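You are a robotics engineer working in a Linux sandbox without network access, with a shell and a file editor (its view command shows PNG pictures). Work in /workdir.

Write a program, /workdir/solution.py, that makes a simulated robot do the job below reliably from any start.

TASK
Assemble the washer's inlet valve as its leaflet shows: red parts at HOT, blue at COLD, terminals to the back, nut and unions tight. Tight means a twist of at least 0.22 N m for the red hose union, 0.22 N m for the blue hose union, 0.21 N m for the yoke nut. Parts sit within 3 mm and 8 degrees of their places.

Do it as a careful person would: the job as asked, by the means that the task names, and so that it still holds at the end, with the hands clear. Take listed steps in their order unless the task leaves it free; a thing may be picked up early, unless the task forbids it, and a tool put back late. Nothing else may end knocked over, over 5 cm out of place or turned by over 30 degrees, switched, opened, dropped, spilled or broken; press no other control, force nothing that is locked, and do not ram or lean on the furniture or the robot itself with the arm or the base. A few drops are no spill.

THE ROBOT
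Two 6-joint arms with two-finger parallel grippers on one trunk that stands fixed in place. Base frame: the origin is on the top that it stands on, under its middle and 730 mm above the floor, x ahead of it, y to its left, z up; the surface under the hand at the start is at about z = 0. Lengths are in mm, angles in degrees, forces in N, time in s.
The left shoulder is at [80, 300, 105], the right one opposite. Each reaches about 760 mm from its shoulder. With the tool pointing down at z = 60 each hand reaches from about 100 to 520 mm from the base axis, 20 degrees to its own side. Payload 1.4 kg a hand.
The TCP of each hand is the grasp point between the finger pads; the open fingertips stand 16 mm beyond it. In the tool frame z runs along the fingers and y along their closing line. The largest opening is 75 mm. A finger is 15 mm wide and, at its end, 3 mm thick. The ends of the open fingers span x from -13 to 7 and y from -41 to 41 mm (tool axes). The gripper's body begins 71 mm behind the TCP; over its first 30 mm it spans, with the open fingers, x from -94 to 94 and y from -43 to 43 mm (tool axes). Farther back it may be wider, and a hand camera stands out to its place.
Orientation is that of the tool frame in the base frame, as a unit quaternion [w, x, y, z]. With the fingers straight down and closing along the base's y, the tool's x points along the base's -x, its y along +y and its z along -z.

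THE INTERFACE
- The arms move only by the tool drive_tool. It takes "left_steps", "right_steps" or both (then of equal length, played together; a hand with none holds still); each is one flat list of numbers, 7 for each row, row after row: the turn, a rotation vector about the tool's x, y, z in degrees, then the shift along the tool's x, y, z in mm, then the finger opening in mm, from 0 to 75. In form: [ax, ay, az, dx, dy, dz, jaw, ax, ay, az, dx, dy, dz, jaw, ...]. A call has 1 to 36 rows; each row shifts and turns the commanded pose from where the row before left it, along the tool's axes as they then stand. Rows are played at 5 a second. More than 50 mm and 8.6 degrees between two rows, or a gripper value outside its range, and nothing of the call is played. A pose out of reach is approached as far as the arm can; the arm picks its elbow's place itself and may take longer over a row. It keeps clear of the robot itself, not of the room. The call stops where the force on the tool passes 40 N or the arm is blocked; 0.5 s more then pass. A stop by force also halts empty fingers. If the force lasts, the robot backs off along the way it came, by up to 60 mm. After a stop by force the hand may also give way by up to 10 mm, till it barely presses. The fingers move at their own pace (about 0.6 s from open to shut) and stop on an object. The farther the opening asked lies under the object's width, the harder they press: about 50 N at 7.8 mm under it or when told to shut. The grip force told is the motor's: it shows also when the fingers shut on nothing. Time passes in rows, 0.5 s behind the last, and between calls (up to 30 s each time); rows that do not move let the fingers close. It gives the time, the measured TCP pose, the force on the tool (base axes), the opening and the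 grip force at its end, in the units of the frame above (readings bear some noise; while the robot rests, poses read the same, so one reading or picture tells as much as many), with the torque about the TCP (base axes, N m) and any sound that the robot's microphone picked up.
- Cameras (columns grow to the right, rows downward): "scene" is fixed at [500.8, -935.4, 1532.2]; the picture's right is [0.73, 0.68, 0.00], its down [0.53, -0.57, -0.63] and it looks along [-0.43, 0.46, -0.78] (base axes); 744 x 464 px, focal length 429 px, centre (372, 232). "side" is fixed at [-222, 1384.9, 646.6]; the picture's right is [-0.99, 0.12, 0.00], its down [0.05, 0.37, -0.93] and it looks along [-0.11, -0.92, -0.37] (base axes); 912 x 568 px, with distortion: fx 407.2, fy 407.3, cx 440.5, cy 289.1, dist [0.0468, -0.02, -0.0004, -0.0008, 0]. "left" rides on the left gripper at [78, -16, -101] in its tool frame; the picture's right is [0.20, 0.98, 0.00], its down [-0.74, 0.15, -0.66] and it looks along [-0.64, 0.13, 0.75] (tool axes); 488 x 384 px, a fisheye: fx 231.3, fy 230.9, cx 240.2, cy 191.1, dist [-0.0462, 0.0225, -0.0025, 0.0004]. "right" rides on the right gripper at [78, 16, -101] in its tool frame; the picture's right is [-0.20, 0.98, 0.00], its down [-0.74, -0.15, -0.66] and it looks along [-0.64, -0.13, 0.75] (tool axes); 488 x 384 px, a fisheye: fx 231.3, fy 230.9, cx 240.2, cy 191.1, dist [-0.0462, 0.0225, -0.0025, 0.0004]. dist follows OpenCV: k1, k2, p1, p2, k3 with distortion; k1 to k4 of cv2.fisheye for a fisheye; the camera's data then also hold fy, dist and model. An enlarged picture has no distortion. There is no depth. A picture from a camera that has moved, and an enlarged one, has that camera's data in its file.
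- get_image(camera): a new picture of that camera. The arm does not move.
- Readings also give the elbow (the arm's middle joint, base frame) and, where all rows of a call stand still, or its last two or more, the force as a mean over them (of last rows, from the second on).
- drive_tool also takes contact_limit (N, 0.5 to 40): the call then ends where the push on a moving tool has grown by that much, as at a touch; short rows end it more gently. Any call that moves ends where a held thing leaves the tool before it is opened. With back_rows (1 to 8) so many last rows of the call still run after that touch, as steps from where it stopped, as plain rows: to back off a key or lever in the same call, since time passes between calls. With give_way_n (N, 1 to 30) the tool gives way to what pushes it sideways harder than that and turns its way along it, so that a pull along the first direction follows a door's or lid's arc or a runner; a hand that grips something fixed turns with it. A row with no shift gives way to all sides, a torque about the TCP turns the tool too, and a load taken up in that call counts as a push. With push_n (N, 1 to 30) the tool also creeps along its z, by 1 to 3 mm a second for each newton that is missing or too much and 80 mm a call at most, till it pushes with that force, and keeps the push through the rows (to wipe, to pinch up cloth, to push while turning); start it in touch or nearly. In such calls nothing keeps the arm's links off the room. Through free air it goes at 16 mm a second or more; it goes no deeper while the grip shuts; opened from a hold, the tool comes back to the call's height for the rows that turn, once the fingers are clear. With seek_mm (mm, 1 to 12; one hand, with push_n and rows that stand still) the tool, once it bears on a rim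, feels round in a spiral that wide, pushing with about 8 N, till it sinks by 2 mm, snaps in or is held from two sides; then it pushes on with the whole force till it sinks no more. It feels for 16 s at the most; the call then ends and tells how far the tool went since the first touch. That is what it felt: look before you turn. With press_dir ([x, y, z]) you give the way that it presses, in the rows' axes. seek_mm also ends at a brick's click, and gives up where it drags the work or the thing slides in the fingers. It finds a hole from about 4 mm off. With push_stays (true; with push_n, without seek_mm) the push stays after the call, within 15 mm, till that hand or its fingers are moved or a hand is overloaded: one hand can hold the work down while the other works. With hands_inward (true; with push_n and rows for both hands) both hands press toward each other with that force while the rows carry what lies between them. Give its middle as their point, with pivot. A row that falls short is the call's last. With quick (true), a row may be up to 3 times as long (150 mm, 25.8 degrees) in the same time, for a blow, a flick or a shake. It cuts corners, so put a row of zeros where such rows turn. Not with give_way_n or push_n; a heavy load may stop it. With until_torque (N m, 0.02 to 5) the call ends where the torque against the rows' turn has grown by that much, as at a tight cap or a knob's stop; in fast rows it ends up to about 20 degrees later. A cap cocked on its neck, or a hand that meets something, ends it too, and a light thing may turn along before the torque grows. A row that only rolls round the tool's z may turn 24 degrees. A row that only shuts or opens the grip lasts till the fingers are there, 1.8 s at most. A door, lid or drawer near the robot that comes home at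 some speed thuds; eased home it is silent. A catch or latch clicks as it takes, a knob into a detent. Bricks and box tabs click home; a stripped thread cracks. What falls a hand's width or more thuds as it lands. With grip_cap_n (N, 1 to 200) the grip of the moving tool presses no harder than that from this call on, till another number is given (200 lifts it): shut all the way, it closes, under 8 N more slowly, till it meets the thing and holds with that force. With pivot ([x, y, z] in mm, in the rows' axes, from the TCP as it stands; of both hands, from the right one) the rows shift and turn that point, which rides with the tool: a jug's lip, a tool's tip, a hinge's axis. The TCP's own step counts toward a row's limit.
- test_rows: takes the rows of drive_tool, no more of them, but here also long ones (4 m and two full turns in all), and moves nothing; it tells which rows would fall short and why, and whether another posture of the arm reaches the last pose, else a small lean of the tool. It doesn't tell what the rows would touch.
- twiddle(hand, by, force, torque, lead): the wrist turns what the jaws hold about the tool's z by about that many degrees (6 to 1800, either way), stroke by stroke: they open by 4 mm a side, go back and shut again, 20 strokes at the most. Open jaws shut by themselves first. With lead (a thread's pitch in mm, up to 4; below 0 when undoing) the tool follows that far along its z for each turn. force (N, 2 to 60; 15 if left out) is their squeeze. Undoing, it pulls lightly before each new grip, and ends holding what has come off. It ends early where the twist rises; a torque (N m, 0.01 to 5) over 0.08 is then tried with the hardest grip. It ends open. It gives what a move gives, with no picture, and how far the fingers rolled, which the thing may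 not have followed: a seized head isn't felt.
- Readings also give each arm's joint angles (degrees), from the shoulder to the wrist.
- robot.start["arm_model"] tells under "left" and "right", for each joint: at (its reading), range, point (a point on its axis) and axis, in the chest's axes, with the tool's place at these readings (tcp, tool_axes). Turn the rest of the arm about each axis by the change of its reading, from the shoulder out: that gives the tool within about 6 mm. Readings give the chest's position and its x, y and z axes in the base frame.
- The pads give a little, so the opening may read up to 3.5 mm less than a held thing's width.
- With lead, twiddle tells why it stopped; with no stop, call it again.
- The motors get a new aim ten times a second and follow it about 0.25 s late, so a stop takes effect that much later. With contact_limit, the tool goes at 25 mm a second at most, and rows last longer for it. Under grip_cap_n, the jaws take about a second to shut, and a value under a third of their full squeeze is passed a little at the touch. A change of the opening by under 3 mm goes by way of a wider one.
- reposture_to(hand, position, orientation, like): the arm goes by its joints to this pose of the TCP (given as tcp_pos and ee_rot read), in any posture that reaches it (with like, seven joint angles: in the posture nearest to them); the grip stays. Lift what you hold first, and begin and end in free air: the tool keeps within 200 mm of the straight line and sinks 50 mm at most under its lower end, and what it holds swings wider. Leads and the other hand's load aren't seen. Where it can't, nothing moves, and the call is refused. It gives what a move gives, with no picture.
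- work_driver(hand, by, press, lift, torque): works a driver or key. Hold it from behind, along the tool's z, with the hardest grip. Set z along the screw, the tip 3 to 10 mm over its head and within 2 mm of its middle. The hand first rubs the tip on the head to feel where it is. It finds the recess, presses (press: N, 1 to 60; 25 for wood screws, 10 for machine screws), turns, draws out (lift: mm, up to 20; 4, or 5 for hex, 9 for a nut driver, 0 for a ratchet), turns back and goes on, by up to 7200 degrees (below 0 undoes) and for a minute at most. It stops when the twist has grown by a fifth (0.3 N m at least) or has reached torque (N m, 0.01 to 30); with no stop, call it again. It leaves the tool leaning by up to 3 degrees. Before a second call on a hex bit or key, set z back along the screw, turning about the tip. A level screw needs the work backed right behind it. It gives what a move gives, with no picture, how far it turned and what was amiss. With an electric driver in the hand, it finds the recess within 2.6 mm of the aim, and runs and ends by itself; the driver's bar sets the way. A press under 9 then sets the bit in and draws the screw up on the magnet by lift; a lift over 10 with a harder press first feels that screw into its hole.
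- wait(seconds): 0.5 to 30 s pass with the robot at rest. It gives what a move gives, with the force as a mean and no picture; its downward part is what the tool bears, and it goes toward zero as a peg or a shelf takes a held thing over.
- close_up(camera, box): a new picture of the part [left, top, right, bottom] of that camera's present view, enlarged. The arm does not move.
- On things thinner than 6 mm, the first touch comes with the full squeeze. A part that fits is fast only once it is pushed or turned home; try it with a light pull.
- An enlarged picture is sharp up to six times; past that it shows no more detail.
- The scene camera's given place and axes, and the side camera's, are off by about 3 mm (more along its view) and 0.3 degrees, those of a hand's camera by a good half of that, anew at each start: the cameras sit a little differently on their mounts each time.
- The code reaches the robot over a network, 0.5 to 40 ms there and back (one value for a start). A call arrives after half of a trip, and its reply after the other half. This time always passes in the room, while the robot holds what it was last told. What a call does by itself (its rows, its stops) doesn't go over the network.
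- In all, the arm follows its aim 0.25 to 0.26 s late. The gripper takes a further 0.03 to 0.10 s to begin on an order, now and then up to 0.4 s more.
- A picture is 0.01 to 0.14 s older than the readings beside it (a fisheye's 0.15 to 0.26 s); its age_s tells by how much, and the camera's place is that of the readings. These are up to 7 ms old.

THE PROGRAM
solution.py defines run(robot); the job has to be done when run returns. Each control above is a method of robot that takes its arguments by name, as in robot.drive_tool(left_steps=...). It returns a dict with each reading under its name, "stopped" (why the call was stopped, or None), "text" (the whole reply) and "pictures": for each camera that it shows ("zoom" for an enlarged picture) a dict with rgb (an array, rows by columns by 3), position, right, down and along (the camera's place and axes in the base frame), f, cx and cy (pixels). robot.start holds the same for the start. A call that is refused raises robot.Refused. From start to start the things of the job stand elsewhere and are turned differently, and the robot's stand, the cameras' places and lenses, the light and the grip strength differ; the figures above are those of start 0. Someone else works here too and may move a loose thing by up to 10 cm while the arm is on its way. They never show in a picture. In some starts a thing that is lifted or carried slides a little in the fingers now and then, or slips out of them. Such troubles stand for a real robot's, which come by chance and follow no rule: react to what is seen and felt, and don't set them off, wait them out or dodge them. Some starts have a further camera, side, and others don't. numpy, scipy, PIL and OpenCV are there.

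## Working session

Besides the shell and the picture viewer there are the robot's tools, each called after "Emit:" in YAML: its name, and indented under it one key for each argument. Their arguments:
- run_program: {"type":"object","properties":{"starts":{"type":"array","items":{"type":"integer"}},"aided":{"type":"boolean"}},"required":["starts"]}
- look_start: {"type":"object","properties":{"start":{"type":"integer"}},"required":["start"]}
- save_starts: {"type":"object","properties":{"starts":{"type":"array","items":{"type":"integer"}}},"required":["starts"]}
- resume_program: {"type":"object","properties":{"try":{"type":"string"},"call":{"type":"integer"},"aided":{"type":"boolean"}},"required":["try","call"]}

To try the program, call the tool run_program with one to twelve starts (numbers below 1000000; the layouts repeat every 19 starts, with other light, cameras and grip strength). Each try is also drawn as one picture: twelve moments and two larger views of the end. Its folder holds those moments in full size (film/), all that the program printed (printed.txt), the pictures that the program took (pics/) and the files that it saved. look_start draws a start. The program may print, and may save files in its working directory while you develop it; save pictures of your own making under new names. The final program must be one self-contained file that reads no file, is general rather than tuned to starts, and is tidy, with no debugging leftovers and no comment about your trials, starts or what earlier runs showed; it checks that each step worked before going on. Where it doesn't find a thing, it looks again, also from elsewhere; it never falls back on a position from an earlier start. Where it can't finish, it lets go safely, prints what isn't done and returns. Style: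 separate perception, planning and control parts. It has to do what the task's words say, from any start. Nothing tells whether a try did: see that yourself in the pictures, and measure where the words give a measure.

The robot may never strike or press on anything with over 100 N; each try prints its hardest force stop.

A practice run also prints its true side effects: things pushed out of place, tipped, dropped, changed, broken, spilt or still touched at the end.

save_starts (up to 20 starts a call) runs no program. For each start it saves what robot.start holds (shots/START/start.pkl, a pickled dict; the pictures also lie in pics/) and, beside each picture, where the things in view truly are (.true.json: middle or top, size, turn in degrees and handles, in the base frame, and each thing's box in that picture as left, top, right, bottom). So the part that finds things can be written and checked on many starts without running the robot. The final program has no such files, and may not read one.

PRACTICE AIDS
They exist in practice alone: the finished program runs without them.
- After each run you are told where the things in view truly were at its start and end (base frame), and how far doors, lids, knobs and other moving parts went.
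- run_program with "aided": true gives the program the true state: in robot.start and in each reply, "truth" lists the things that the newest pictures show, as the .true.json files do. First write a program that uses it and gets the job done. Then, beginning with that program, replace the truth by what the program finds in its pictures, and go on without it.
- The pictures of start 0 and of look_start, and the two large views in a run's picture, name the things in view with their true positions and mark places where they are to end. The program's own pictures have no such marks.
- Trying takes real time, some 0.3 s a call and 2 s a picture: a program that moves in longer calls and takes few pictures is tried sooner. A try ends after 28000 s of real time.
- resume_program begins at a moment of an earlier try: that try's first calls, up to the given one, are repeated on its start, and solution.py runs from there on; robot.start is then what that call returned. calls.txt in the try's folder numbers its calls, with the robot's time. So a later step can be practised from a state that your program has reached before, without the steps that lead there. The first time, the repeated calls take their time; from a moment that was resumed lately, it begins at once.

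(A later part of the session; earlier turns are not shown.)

```bash
cd /workdir; cat src/k_scout.py src/l_hands.py
```

```text
# =============================================================================
# Control: looking for things and at them
# =============================================================================

SURE, TRUSTED = 0.35, 0.45


class Scout:
    """Takes the cameras to where they are needed, and keeps the bench up to date with what they see.

    letdowns: parts as they were taken to be at a mishap; each makes a like find in its place less trusted.
    """

    def __init__(self, station):
        self.station, self.letdowns, self.valve_astray = station, [], False

    @property
    def bench(self):
        return self.station.bench

    def look_from(self, arm, tools, opening, margin=12):
        """Takes a hand to the first of some poses that it can get to. Tells whether there was one."""
        tools = tools[usable(arm, tools, self.station.relief(arm), margin)]
        return any(self.station.reach(arm, tool, opening) for tool in tools[:4])

    def get_bearings(self):
        """Finds the valve with each arm, and learns that arm's errors from views in many postures."""
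        station, calibration = self.station, self.station.calibration
        for arm in station.arms:
            fit = self.seek_valve(arm)
            calibration.learn(arm.side, arm.q, fit)
            station.bench = Bench(calibration.valve)
            tools = lookouts(arm, calibration.valve[:3, 3], [200, 240, 290], [-70, -35, 0, 35, 70], [0, 12, 25], [-20, 0, 20])
            for tool in varied(arm, tools[usable(arm, tools, station.relief(arm), 18) & (tools[:, 2, 3] > 135)], 7):
                if station.reach(arm, tool):
                    view = arm.close_up(calibration.valve[:3, 3], 230)
                    fit = best_fit(VALVE, calibration.valve, [view], doubt(8, 2.5), 0.7, (8, 4, 2, 1, 0.6))
                    if fit.score > 0.5:
                        calibration.learn(arm.side, arm.q, fit)
            station.bench = Bench(calibration.valve)
            station.park(arm)

    def seek_valve(self, arm):
        middle = self.bench.valve[:3, 3] if self.bench else np.array([380.0, 0.0, VALVE_TOP])
        for x, y in ((0, 0), (0, 80), (0, -80), (-60, 40), (-60, -40), (0, 170), (0, -170), (-120, 100), (-120, -100)):
            point = middle + [x, y, 0]
            if self.look_from(arm, lookouts(arm, point, [330, 290], [0], [12, 24]), WIDE_OPEN):
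                fit = find_valve(arm.close_up(point, 360), self.bench.assembly() if self.bench else VALVE)
                if fit:
                    return fit
        raise Trouble('the valve is not to be found')

    def seek_leaflet(self):
        """Looks at the leaflet from both sides. Till it is found, the hands give it a wide berth."""
        station, bench, guess = self.station, self.bench, self.bench.leaflet[1]
        for aside in (210, 130, 290):
            views = []
            for arm in station.arms:
                tools = lookouts(arm, apply(guess, [35, aside * arm.side, 70]), [380, 420], [0], [30, 40])
                if self.look_from(arm, tools, NARROW, margin=18):
                    views.append(arm.close_up(apply(guess, LEAFLET.middle), 600).behind([(BOARD, bench.board)]))
                    station.park(arm)
            if fit := find_leaflet(views, guess):
                bench.place_leaflet(fit.pose, margin=7)
                return

    def take_stock(self):
        self.survey(search_points(self.bench, 80), lambda: not self.bench.missing(TRUSTED))

    def find_valve_again(self):
        arm = max(self.station.arms, key=lambda arm: arm.side * self.bench.valve[1, 3])
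        self.station.park(self.station.other(arm))
        arm.correction = np.eye(4)
        self.bench.move_valve(self.seek_valve(arm).pose)
        self.valve_astray = False

    def search(self, kind, near=None):
        """Looks for the missing parts of a kind: round a place, on the board, farther off, and among the other parts."""
        bench, points = self.bench, search_points(self.bench, 180)
        areas = [] if near is None else [points[norm((points - near)[:, :2]) < radius] for radius in (50, 140)]
        for area in [*areas, search_points(bench, 80)]:
            self.survey(area, lambda: kind not in bench.missing(TRUSTED))
        self.survey(points, lambda: kind not in bench.missing())
        if kind in bench.missing(TRUSTED):
            # It may have been taken for a part of another kind.
            bench.distrust_loose_parts(TRUSTED)
            self.take_stock()

    def survey(self, points, enough):
        """Looks at all the points that can be seen, or till there is enough."""
        station, worth = self.station, np.ones(len(points))
        for arm in sorted(station.arms, key=lambda arm: -arm.side * points[:, 1].sum()):
            other = station.other(arm)
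            own = norm(points - arm_base(arm.side)) < norm(points - arm_base(other.side)) + 30
            if worth @ own < 1 or enough():
                continue
            station.park(other)
            arm.correction = np.eye(4)
            for _ in range(10):
                tool, gain = plan_look(arm, points[own], worth[own], station.relief(arm), self.high_things(arm))
                if gain < 1.2 or enough():
                    break
                if station.reach(arm, tool, NARROW):
                    self.look_round(arm, points, worth, own)

    def high_things(self, arm):
        return self.station.other(arm).body() + [(STAND_WITH_SHOULDERS, np.eye(4)), (self.bench.assembly(), self.bench.valve)]

    def look_round(self, arm, points, worth, own):
        """Examines enlarged views of the points that are in sight, and takes the worth off them."""
        blockers = self.high_things(arm) + [(links(arm.side, arm.q), np.eye(4))]
        camera = arm.tool @ arm.mount
        sighted = in_plain_view(camera[:3, 3], points) & arm.sees(arm.tool[None], points, arm.jaw)[0]
        wanted = sighted & own & View.whole(arm.first_picture, camera, blockers).shows(points) & (worth > 0)
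        tried = []
        while wanted.sum() > 1:
            near = norm(points[wanted, None] - points[wanted]) < 110
            middle = points[wanted][near[near.sum(1).argmax()]].mean(0)
            view = arm.close_up(middle, 260)
            self.examine(arm, view, middle, points, self.bench.missing(TRUSTED), tried)
            view = view.behind(blockers)
            seen = sighted & np.all([view.shows(points + [*shift, 0]) for shift in 12 * np.r_[np.eye(2), -np.eye(2)]], 0)
            worth[wanted & (norm(points - middle) < 110)] *= 0.3
            worth[seen] = 0
            wanted &= ~seen & (norm(points - middle) >= 110)

    def examine(self, arm, view, middle, area, sought, tried):
        """Takes a closer look at each unknown or doubtful thing that a view shows in an area, and enters the parts among them."""
        bench, arms = self.bench, self.station.other(arm).body() + [(links(arm.side, arm.q), np.eye(4))]
        for point in unexplained(view.behind(arms), middle, bench):
            far = view.eye + (point - view.eye) * view.eye[2] / (view.eye[2] - point[2])
            on_valve = not view.behind([(VALVE, bench.valve)]).shows(far[None])[0]
            lost = [part.kind for part in self.letdowns if part.kind in bench.missing()]
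            kinds = [kind for kind in sought if not on_valve or kind in lost]
            known = [(thing.kind.shape, thing.pose) for thing in bench.believed(TRUSTED)]
            if (not kinds or norm((area - point)[:, :2]).min() > 25 or any(norm(point - other) < 14 for other in tried)
                    or not view.behind(known).shows(far + 6 * np.r_[np.eye(3), -np.eye(3)]).all()
                    or not arm.sees(arm.tool[None], point[None], arm.jaw).all()):
                continue
            tried.append(point)
            found = recognise(arm.close_up(point, 100).behind(arms), point, kinds, bench, known)
            if found:
                found.trust *= 0.8 ** sum(part.kind is found.kind and part.overlaps(found) for part in self.letdowns)
                bench.enter(found)

    def confirm(self, arm, part):
        """Finds a part anew from over its place, and any unknown thing beside it."""
        bench, middle = self.bench, part.middle
        view = arm.close_up(middle, 100 + part.kind.shape.radius)
        others = [(thing.kind.shape, thing.pose) for thing in bench.things if thing is not part] + [(VALVE, bench.valve)]
        found = recognise(view, middle, [part.kind], bench, others, part, leeway=40)
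        if found is None:
            raise Trouble('it is not where it was')
        part.pose, part.trust = part.kind.respun(found.pose, part.pose), max(part.trust, found.trust, TRUSTED)
        self.examine(arm, view, middle, middle + 40 * np.r_[np.eye(3), -np.eye(3)], KINDS, [])

    def find_again(self, part, step):
        """Finds a part after a mishap: over its seat if it was near that, else wherever it has got to."""
        bench, place = self.bench, part.middle
        if norm((place - bench.seat(step)[:3, 3])[:2]) < 25:
            arm, last = self.look_at_seat(step), part.pose
            for guess in (bench.seat(step) @ spin(heading((inverse(bench.valve) @ last)[:3, 0])), last):
                part.pose = guess
                if self.measure_at_valve(arm, part, doubt((2, 2, 4), 6), 0.45):
                    return
        bench.forget([thing for thing in bench.things if thing is part or not thing.step and norm(thing.middle - place) < 50])
        self.letdowns.append(part)
        self.search(part.kind, place)

    def look_at_seat(self, step):
        """Has both hands look at a seat, the nearer one from close by. Gives that one's arm."""
        station, point = self.station, self.bench.seat(step)[:3, 3]
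        arm = min(station.arms, key=lambda arm: norm(arm.tool[:3, 3] - point))
        station.post(station.other(arm))
        tools = lookouts(arm, point, [220, 250], [-70, -35, 0, 35, 70], [0, 12, 25])
        tools = tools[np.argsort(norm(arm.readings_for(tools) - arm.q))]
        if not self.look_from(arm, tools[arm.sees(tools, point[None], WIDE_OPEN)[:, 0]], WIDE_OPEN):
            raise Trouble('there is no place to look at its seat from')
        return arm

    def measure(self, arm, part, covariance):
        """Sets a part's pose right by a close view. Tells whether it was there."""
        view = arm.close_up(part.middle, part.kind.shape.radius * 2.4 + 25).behind(self.bench.shapes(without=part))
        return self.adopt(part, best_fit(part.kind.shape, part.pose, [view], covariance, 0.8), SURE)

    @staticmethod
    def adopt(part, fit, least):
        if fit.score < least:
            return False
        part.pose = fit.pose
        return True

    def in_the_way(self, part):
        """The arms, and what they hold apart from this part."""
        arms = self.station.arms
        loads = [(arm.load.kind.shape, arm.tool @ arm.load_pose) for arm in arms if arm.load not in (None, part)]
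        return [piece for arm in arms for piece in arm.body()] + loads

    def anchored_view(self, arm, part, width):
        """A close view of a part at the valve, after setting the arm right by what it sees of the valve."""
        bench, reaches = self.bench, (3, 1.5, 0.8, 0.5)
        assembly, blockers = bench.assembly(part), self.in_the_way(part) + [(part.kind.shape, part.pose)]
        view = arm.close_up(part.middle, max(width, part.kind.shape.radius * 2.4))
        views = [view.behind(blockers)]
        fit = Fit(assembly, bench.valve, views, doubt(1.5, 0.3), reaches)
        if fit.score < 0.4:
            views.append(arm.close_up(part.middle, 2 * width).behind(blockers))
            fit = Fit(assembly, bench.valve, views, doubt(1.5, 0.3), reaches)
        if fit.score < 0.5:
            wider = best_fit(assembly, bench.valve, views, doubt((6, 6, 1.5), (0.3, 0.3, 3)), 1, reaches)
            fit = wider if wider.score > max(fit.score + 0.05, SURE) else fit
        if fit.score < 0.28:
            self.valve_astray = True
            raise Trouble('the valve is not where it was')
        off = difference(fit.pose, bench.valve)
        if self.station.watcher is arm and (norm(off[:2]) > 1.5 or abs(off[5]) > 0.8):
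            bench.move_valve(fit.pose)
        correction = bench.valve @ inverse(fit.pose)
        arm.correction, view.camera = correction @ arm.correction, correction @ view.camera
        return view

    def views_at_valve(self, worker, part):
        """A close view of a part at the valve from each hand."""
        station, watcher = self.station, self.station.other(worker)
        station.post(watcher)
        views = [self.anchored_view(watcher, part, 150), self.anchored_view(worker, part, 110)][::-1]
        station.watcher = watcher
        for view in views:
            view.blockers = self.in_the_way(part)
        return views

    def measure_at_valve(self, worker, part, covariance, least=SURE):
        """Sets a part's pose right by a view from each hand. Tells whether it was there."""
        views = [view.behind([(self.bench.assembly(part), self.bench.valve)]) for view in self.views_at_valve(worker, part)]
        if worker.load is part:
            part.pose = worker.tool @ worker.load_pose
        found = self.adopt(part, best_fit(part.kind.shape, part.pose, views, covariance, 0.7), least)
        if worker.load is part:
            worker.load_pose = inverse(worker.tool) @ part.pose
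        return found
# =============================================================================
# Control: picking, fitting and screwing
# =============================================================================

TIGHTNESS = 2.0


class Hands:
    """The moves that touch parts. Each raises Trouble unless it is seen or felt to have worked."""

    def __init__(self, station, scout):
        self.station, self.scout = station, scout

    @property
    def bench(self):
        return self.station.bench

    def pick(self, part, transfer, lift):
        """Takes up a part that the hand hovers over."""
        arm, hold, grip = transfer[:3]
        if norm(difference(backed_off(part.pose @ grip, 7), arm.tool)[3:]) > 10:
            self.station.go(arm, hover(arm, part.pose @ grip, self.station.relief(arm)))
            self.scout.confirm(arm, part)
        arm.let_go(roomy_opening(arm, part.pose @ grip, hold.width, Relief(self.bench.shapes(without=part))))
        arm.line(backed_off(part.pose @ grip, 30))
        for _ in range(3):
            arm.line(backed_off(part.pose @ grip, 7), stride=12, rest=3)
            expected = part.middle
            if not self.scout.measure(arm, part, doubt((2.5, 2.5, 1.5), (0.5, 0.5, 3) if tilt(part.pose) < 3 else 2.5)):
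                raise Trouble('it is not where it was')
            if norm(part.middle - expected) < 3:
                break
        arm.line(part.pose @ grip, contact_limit=12)
        if norm(difference(part.pose @ grip, arm.tool)[:3]) > 10:
            raise Trouble('something is in the way of the fingers')
        arm.settle(part.pose @ grip, 0.8, contact_limit=12)
        arm.squeeze(hold.squeeze)
        if not (hold.width - 5 if hold.exact else 6) < arm.opening < hold.width + 3.5:
            raise Trouble('the grip failed')
        slid = difference(inverse(arm.tool) @ part.pose, inverse(grip)) * [1, 0, 1, 0, 1, 0] + [0, hold.draw, 0, 0, 0, 0]
        arm.take(part, nudged(inverse(grip), slid))
        arm.rise(lift)
        if hold.exact:
            self.check_load(arm)

    @staticmethod
    def play_in_hand(arm):
        """How a part may have shifted between the finger pads."""
        return doubt((1.5, 0.3, 1.5), (1, 5, 1), arm.tool)

    def check_load(self, arm):
        if not self.scout.measure(arm, arm.load, self.play_in_hand(arm)):
            raise Trouble('it is not in the hand as it should be')
        arm.load_pose = inverse(arm.tool) @ arm.load.pose

    def set_down(self, arm, tool):
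        """Puts the part in the hand on the board, with the tool at about this pose."""
        self.station.go(arm, raised(tool, 8))
        arm.line(raised(tool, -6), stride=3, contact_limit=7)
        arm.press(3)
        if tilt(arm.load.pose) < arm.load.kind.tipping:
            arm.load.pose = upright(arm.load.pose)
        arm.let_go(arm.opening + 12)
        arm.rise(40)

    def free(self, arm):
        """Empties a hand without harm, and takes it up."""
        if arm.load:
            arm.rise(np.clip(160 - arm.tool[2, 3], 0, 45))
            tool = plan_set_down(arm, self.bench, self.station.relief(arm))
            if tool is None:
                raise Trouble('there is no place to put it down')
            self.station.park(self.station.other(arm))
            self.set_down(arm, tool)
        elif arm.tool[2, 3] < 140:
            arm.let_go(max(arm.jaw, arm.opening + 10))
            arm.rise(40)

    def bring(self, step, transfer):
        self.station.go(transfer.arm, raised(transfer.goal @ inverse(transfer.arm.load_pose), step.entry + 10))

    def aim(self, arm, step, height):
        """The tool pose that has the part in the hand on its way in at some height, turned no more than it has to be."""
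        place, period = self.bench.way_in(step, height), step.kind.period
        spun = heading((inverse(place) @ upright(arm.load.pose))[:3, 0])
        return place @ spin(spun if period < 90 else spun - wrap(spun, period)) @ inverse(arm.load_pose)

    def gauge(self, arm, step):
        """Looks at the part in the hand, and tells its height over its seat."""
        if not self.scout.measure_at_valve(arm, arm.load, self.play_in_hand(arm) + doubt(1, 1)):
            raise Trouble('it is not in the hand as it should be')
        return self.bench.height_over_seat(arm.load, step)

    def lower(self, step, transfer, ledge):
        """Lines the part in the hand up over a ledge on its way in, and lowers it till it bears on something."""
        arm = transfer.arm
        for gap in (6, 4, 2.2, 0.8):
            goal = self.aim(arm, step, ledge + gap)
            arm.line(goal)
            if gap < 6 and norm(difference(arm.tool, goal)[:2]) < 0.4:
                break
        arm.line(self.aim(arm, step, step.drop or step.thread - 3), stride=4, contact_limit=min(15, 4 * transfer.hold.squeeze))
        if not step.drop:
            arm.press(6)

    def feel_in(self, arm, step):
        """Sweeps a part that is caught on a rim to and fro across its place, along a star, till it sinks home."""
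        twist = min(9, 250 / step.kind.shape.radius)
        for bearing in heading(arm_base(arm.side) - arm.load.middle) + 144 * np.arange(9):
            height = self.bench.height_over_seat(arm.load, step)
            sunk = height < step.home + 0.5
            target = shifted(self.aim(arm, step, height), (0 if sunk else 3) * np.array([cos(bearing), sin(bearing), 0]))
            arm.wriggle(difference(target, arm.tool) * [1, 1, 0, 1, 1, 1], twist, 2)
            if sunk:
                return

    def insert(self, step, transfer):
        """Brings the part in the hand down onto its seat, or onto its thread."""
        arm, ledge = transfer.arm, step.entry
        for _ in range(4):
            self.gauge(arm, step)
            self.lower(step, transfer, ledge)
            height = self.gauge(arm, step)
            if height >= step.home and not step.drop:
                self.feel_in(arm, step)
                height = self.gauge(arm, step)
            if height < step.home:
                return
            ledge = min(height, step.entry)
            arm.settle(self.aim(arm, step, ledge + 7), 1.5)
        raise Trouble('it does not go in')

    def withdraw(self, step, transfer):
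        arm, top = transfer.arm, self.bench.seat(step)[2, 3] + step.kind.height
        arm.let_go(transfer.hold.width + JAW_PLAY + 3)
        arm.rise(max(top - apply(arm.tool, fingers(arm.jaw).vertices)[:, 2].min(), 0) + 15)

    def turn_back(self, coil, transfer):
        """Turns a coil that stands between the open fingers to its proper heading."""
        arm = transfer.arm
        arm.settle(coil.pose @ transfer.grip, 1.0, contact_limit=12)
        arm.squeeze(transfer.hold.squeeze)
        if abs(arm.opening - transfer.hold.width) > 3.5:
            raise Trouble(f'the grip on the {coil.kind.name} failed')
        arm.swivel(transfer.goal, difference(transfer.goal, coil.pose)[5], sweep=3, rest=2)
        coil.pose = transfer.goal

    def screw(self, part, step, transfer):
        """Turns a part down its thread, stroke by stroke, until it is tight."""
        arm, stroke, bench = transfer.arm, transfer.stroke, self.bench
        start = spin(heading((inverse(bench.seat(step)) @ transfer.goal)[:3, 0]))
        height = bench.height_over_seat(part, step)
        for number in range(int((step.thread + 5) / step.pitch * 360 / stroke)):
            if arm.load is None:
                part.pose = raised(bench.seat(step) @ start, height)
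                if number % 3 == 1 and self.scout.measure_at_valve(arm, part, doubt((0.5, 0.5, 1.5), (1, 1, 6))):
                    height = bench.height_over_seat(part, step)
                arm.settle(raised(bench.seat(step) @ start, height) @ transfer.grip, 1.0, contact_limit=12)
                arm.squeeze(transfer.hold.squeeze)
                arm.take(part, inverse(transfer.grip))
            if self.turn_down(arm, step, stroke, height < 1 + step.pitch * stroke / 360):
                return
            height -= step.pitch * stroke / 360
            arm.let_go(transfer.hold.width + STROKE_PLAY)
            back = difference(bench.seat(step) @ start @ transfer.grip, arm.tool)[5] % 360
            arm.swivel(bench.seat(step), back if back < 270 else back - 360, lift=6, until_torque=0.3)
        raise Trouble('it does not get tight')

    def turn_down(self, arm, step, stroke, gently):
        """One clockwise stroke. Tells whether it made the part tight."""
        seat, start = self.bench.seat(step), arm.tool

        def left():
            return stroke - (20 - difference(arm.tool, start)[5]) % 360 + 20

        for _ in range(8):
            if left() > 4:
                arm.swivel(seat, -left(), sweep=4 if gently else 8, rest=0, until_torque=0.2, **arm.pushing(4))
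            for _ in range(12 if left() > 4 else 0):
                arm.swivel(seat, -2.5, rest=2, **arm.pushing(8))
                if arm.twist_about(seat) > step.twist * TIGHTNESS:
                    return True
                if arm.twist_about(seat) < 0.13 or left() < 4:
                    break
        return False
```

```bash
cd /workdir; cat src/m_job.py
```

```text
# =============================================================================
# The job
# =============================================================================

class Job:
    """Works through the leaflet's steps in their order, and gets over mishaps."""

    MOST_MISHAPS = 7

    def __init__(self, robot):
        self.station = Station(robot)
        self.scout = Scout(self.station)
        self.hands = Hands(self.station, self.scout)
        self.part, self.mishaps = None, Counter()

    @property
    def bench(self):
        return self.station.bench

    def do(self):
        self.scout.get_bearings()
        muddled, surveyed = False, False
        while step := self.bench.next_step():
            try:
                if muddled:
                    self.recover(step)
                if not surveyed:
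                    self.scout.seek_leaflet()
                    self.scout.take_stock()
                muddled, surveyed = False, True
                self.install(step)
            except Trouble as trouble:
                print(f'{step.name}: {trouble}')
                self.mishaps[step], muddled = self.mishaps[step] + 1, True
                if self.mishaps[step] > self.MOST_MISHAPS:
                    return

    def install(self, step):
        bench, hands = self.bench, self.hands
        part = self.choose(step)
        begun = bench.is_seated(part, step, step.thread)
        if step.clamps and not begun:
            self.square_up(step)
        self.part = part
        if step.thread or not begun:
            if begun:
                transfer = self.return_to_thread(part, step)
            else:
                transfer = self.fetch(part, step)
                hands.bring(step, transfer)
                self.check_base(step, transfer.arm)
                hands.insert(step, transfer)
            if step.thread:
                hands.screw(part, step, transfer)
            hands.withdraw(step, transfer)
            part.pose = bench.seat(step) @ spin(heading((inverse(bench.valve) @ part.pose)[:3, 0]))
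            if not (self.scout.measure_at_valve(transfer.arm, part, doubt(1.5, 3)) and bench.is_seated(part, step)):
                raise Trouble('it does not sit in its place')
        part.step, part.trust, self.part = step, 1.0, None

    def check_base(self, step, arm):
        """Makes sure that the part which this step's part goes onto is still in its place."""
        base = step.onto and self.bench.fitted(step.onto)
        if base and not (self.scout.measure_at_valve(arm, base, doubt(1, 2)) and self.bench.is_seated(base, step.onto)):
            base.step, self.part = None, base
            raise Trouble(f'the {base.kind.name} under it is out of place')

    def square_up(self, step):
        """Before a step clamps the coils, turns back any that the yoke has dragged round."""
        arm = self.scout.look_at_seat(step)
        for coil in map(self.bench.fitted, step.clamps):
            for allowed in (3, 3, 4, 5):
                if abs(self.skew(arm, coil)) < allowed:
                    break
                transfer = plan_squaring(self.station.arms, self.bench, coil)
                if transfer is None:
                    raise Trouble(f'there is no way to turn the {coil.kind.name} back')
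                arm = transfer.arm
                self.come_over(coil, transfer)
                self.hands.turn_back(coil, transfer)
                self.hands.withdraw(coil.step, transfer)
            else:
                raise Trouble(f'the {coil.kind.name} does not stay square')

    def skew(self, arm, coil):
        """Looks at a fitted coil, and tells how far it is turned from its heading."""
        if not self.scout.measure_at_valve(arm, coil, doubt(0.5, (0.5, 0.5, 8))):
            raise Trouble(f'the {coil.kind.name} is not to be seen in its place')
        return difference(coil.pose, self.bench.seat(coil.step))[5]

    def choose(self, step):
        """The loose part to use for a step: one that is at the seat already, else the one most to the seat's side."""
        if not self.bench.candidates(step.kind):
            self.scout.search(step.kind)
        if not self.bench.candidates(step.kind):
            raise Trouble('the part is not to be found')
        seat = self.bench.seat(step)[:3, 3]
        return min(self.bench.candidates(step.kind),
                   key=lambda part: (norm((part.middle - seat)[:2]) > 25, -part.middle[1] * step.seat[1, 3]))

    def plan(self, part, step, favourite=None):
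        transfer = TransferPlanner(self.station.arms, self.bench, part, step, self.mishaps[step], favourite).best()
        if transfer is None:
            raise Trouble('there is no way to take it')
        return transfer

    def hover_over(self, part, transfer):
        """Gets the other arm out of the way, and takes the planned one over a part."""
        arm, other = transfer.arm, self.station.other(transfer.arm)
        if transfer.final and (part.middle - self.bench.valve[:3, 3])[1] * other.side < 60:
            self.station.post(other)
        else:
            self.station.park(other)
        arm.correction = np.eye(4)
        self.station.go(arm, hover(arm, part.pose @ transfer.grip, self.station.relief(arm)), WIDE_OPEN)

    def fetch(self, part, step):
        """Gets a part into a hand in a grip that can seat it, by way of the board if need be."""
        for _ in range(6):
            first = self.plan(part, step)
            self.hover_over(part, first)
            seen = part.pose
            self.scout.confirm(first.arm, part)
            transfer = self.plan(part, step, first.arm)
            if (transfer.arm, transfer.final) != (first.arm, first.final) or np.abs(difference(part.pose, seen)).max() > 12:
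                continue
            at_valve = norm((part.middle - self.bench.seat(step)[:3, 3])[:2]) < 25
            self.hands.pick(part, transfer, step.entry + 10 if at_valve else 25)
            if transfer.final:
                return transfer
            self.station.park(self.station.other(transfer.arm))
            self.hands.set_down(transfer.arm, transfer.goal @ inverse(transfer.arm.load_pose))
        raise Trouble('it cannot be brought into the right grip')

    def return_to_thread(self, part, step):
        part.pose = upright(part.pose)
        transfer = self.plan(part, step)
        part.pose = raised(transfer.goal, difference(part.pose, transfer.goal)[2])
        self.come_over(part, transfer)
        return transfer

    def come_over(self, part, transfer):
        """Brings the open fingers close over a part that is on the valve."""
        self.hover_over(part, transfer)
        self.scout.views_at_valve(transfer.arm, part)
        transfer.arm.let_go(transfer.hold.width + STROKE_PLAY)
        transfer.arm.settle(backed_off(part.pose @ transfer.grip, 25), 2)

    def recover(self, step):
        """Frees the hands, and finds out where the part in work is now."""
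        for arm in self.station.arms:
            if arm.load and self.bench.is_seated(arm.load, step, step.thread):
                arm.let_go(arm.opening + JAW_PLAY)
            self.hands.free(arm)
        if self.scout.valve_astray:
            self.scout.find_valve_again()
        if self.part in self.bench.things:
            self.scout.find_again(self.part, step)

    def finish(self):
        """Leaves the hands empty and clear, and tells what is not done."""
        for arm in self.station.arms:
            try:
                self.hands.free(arm)
                self.station.park(arm)
            except Trouble as trouble:
                print(f'{arm.name} arm: {trouble}')
        undone = [step.name for step in STEPS if not (self.bench and self.bench.fitted(step))]
        print('Not done: ' + ', '.join(undone) if undone else 'The valve is assembled.')


def run(robot):
    job = Job(robot)
    try:
        job.do()
    except (Trouble, robot.Refused) as trouble:
        print(f'Stopped: {trouble}')
    job.finish()
```

```bash
cd /workdir; cp solution.py old/final_049.py; md5sum solution.py
```

```text
422522ff9024b9e023a99856bf13d0db  solution.py
```

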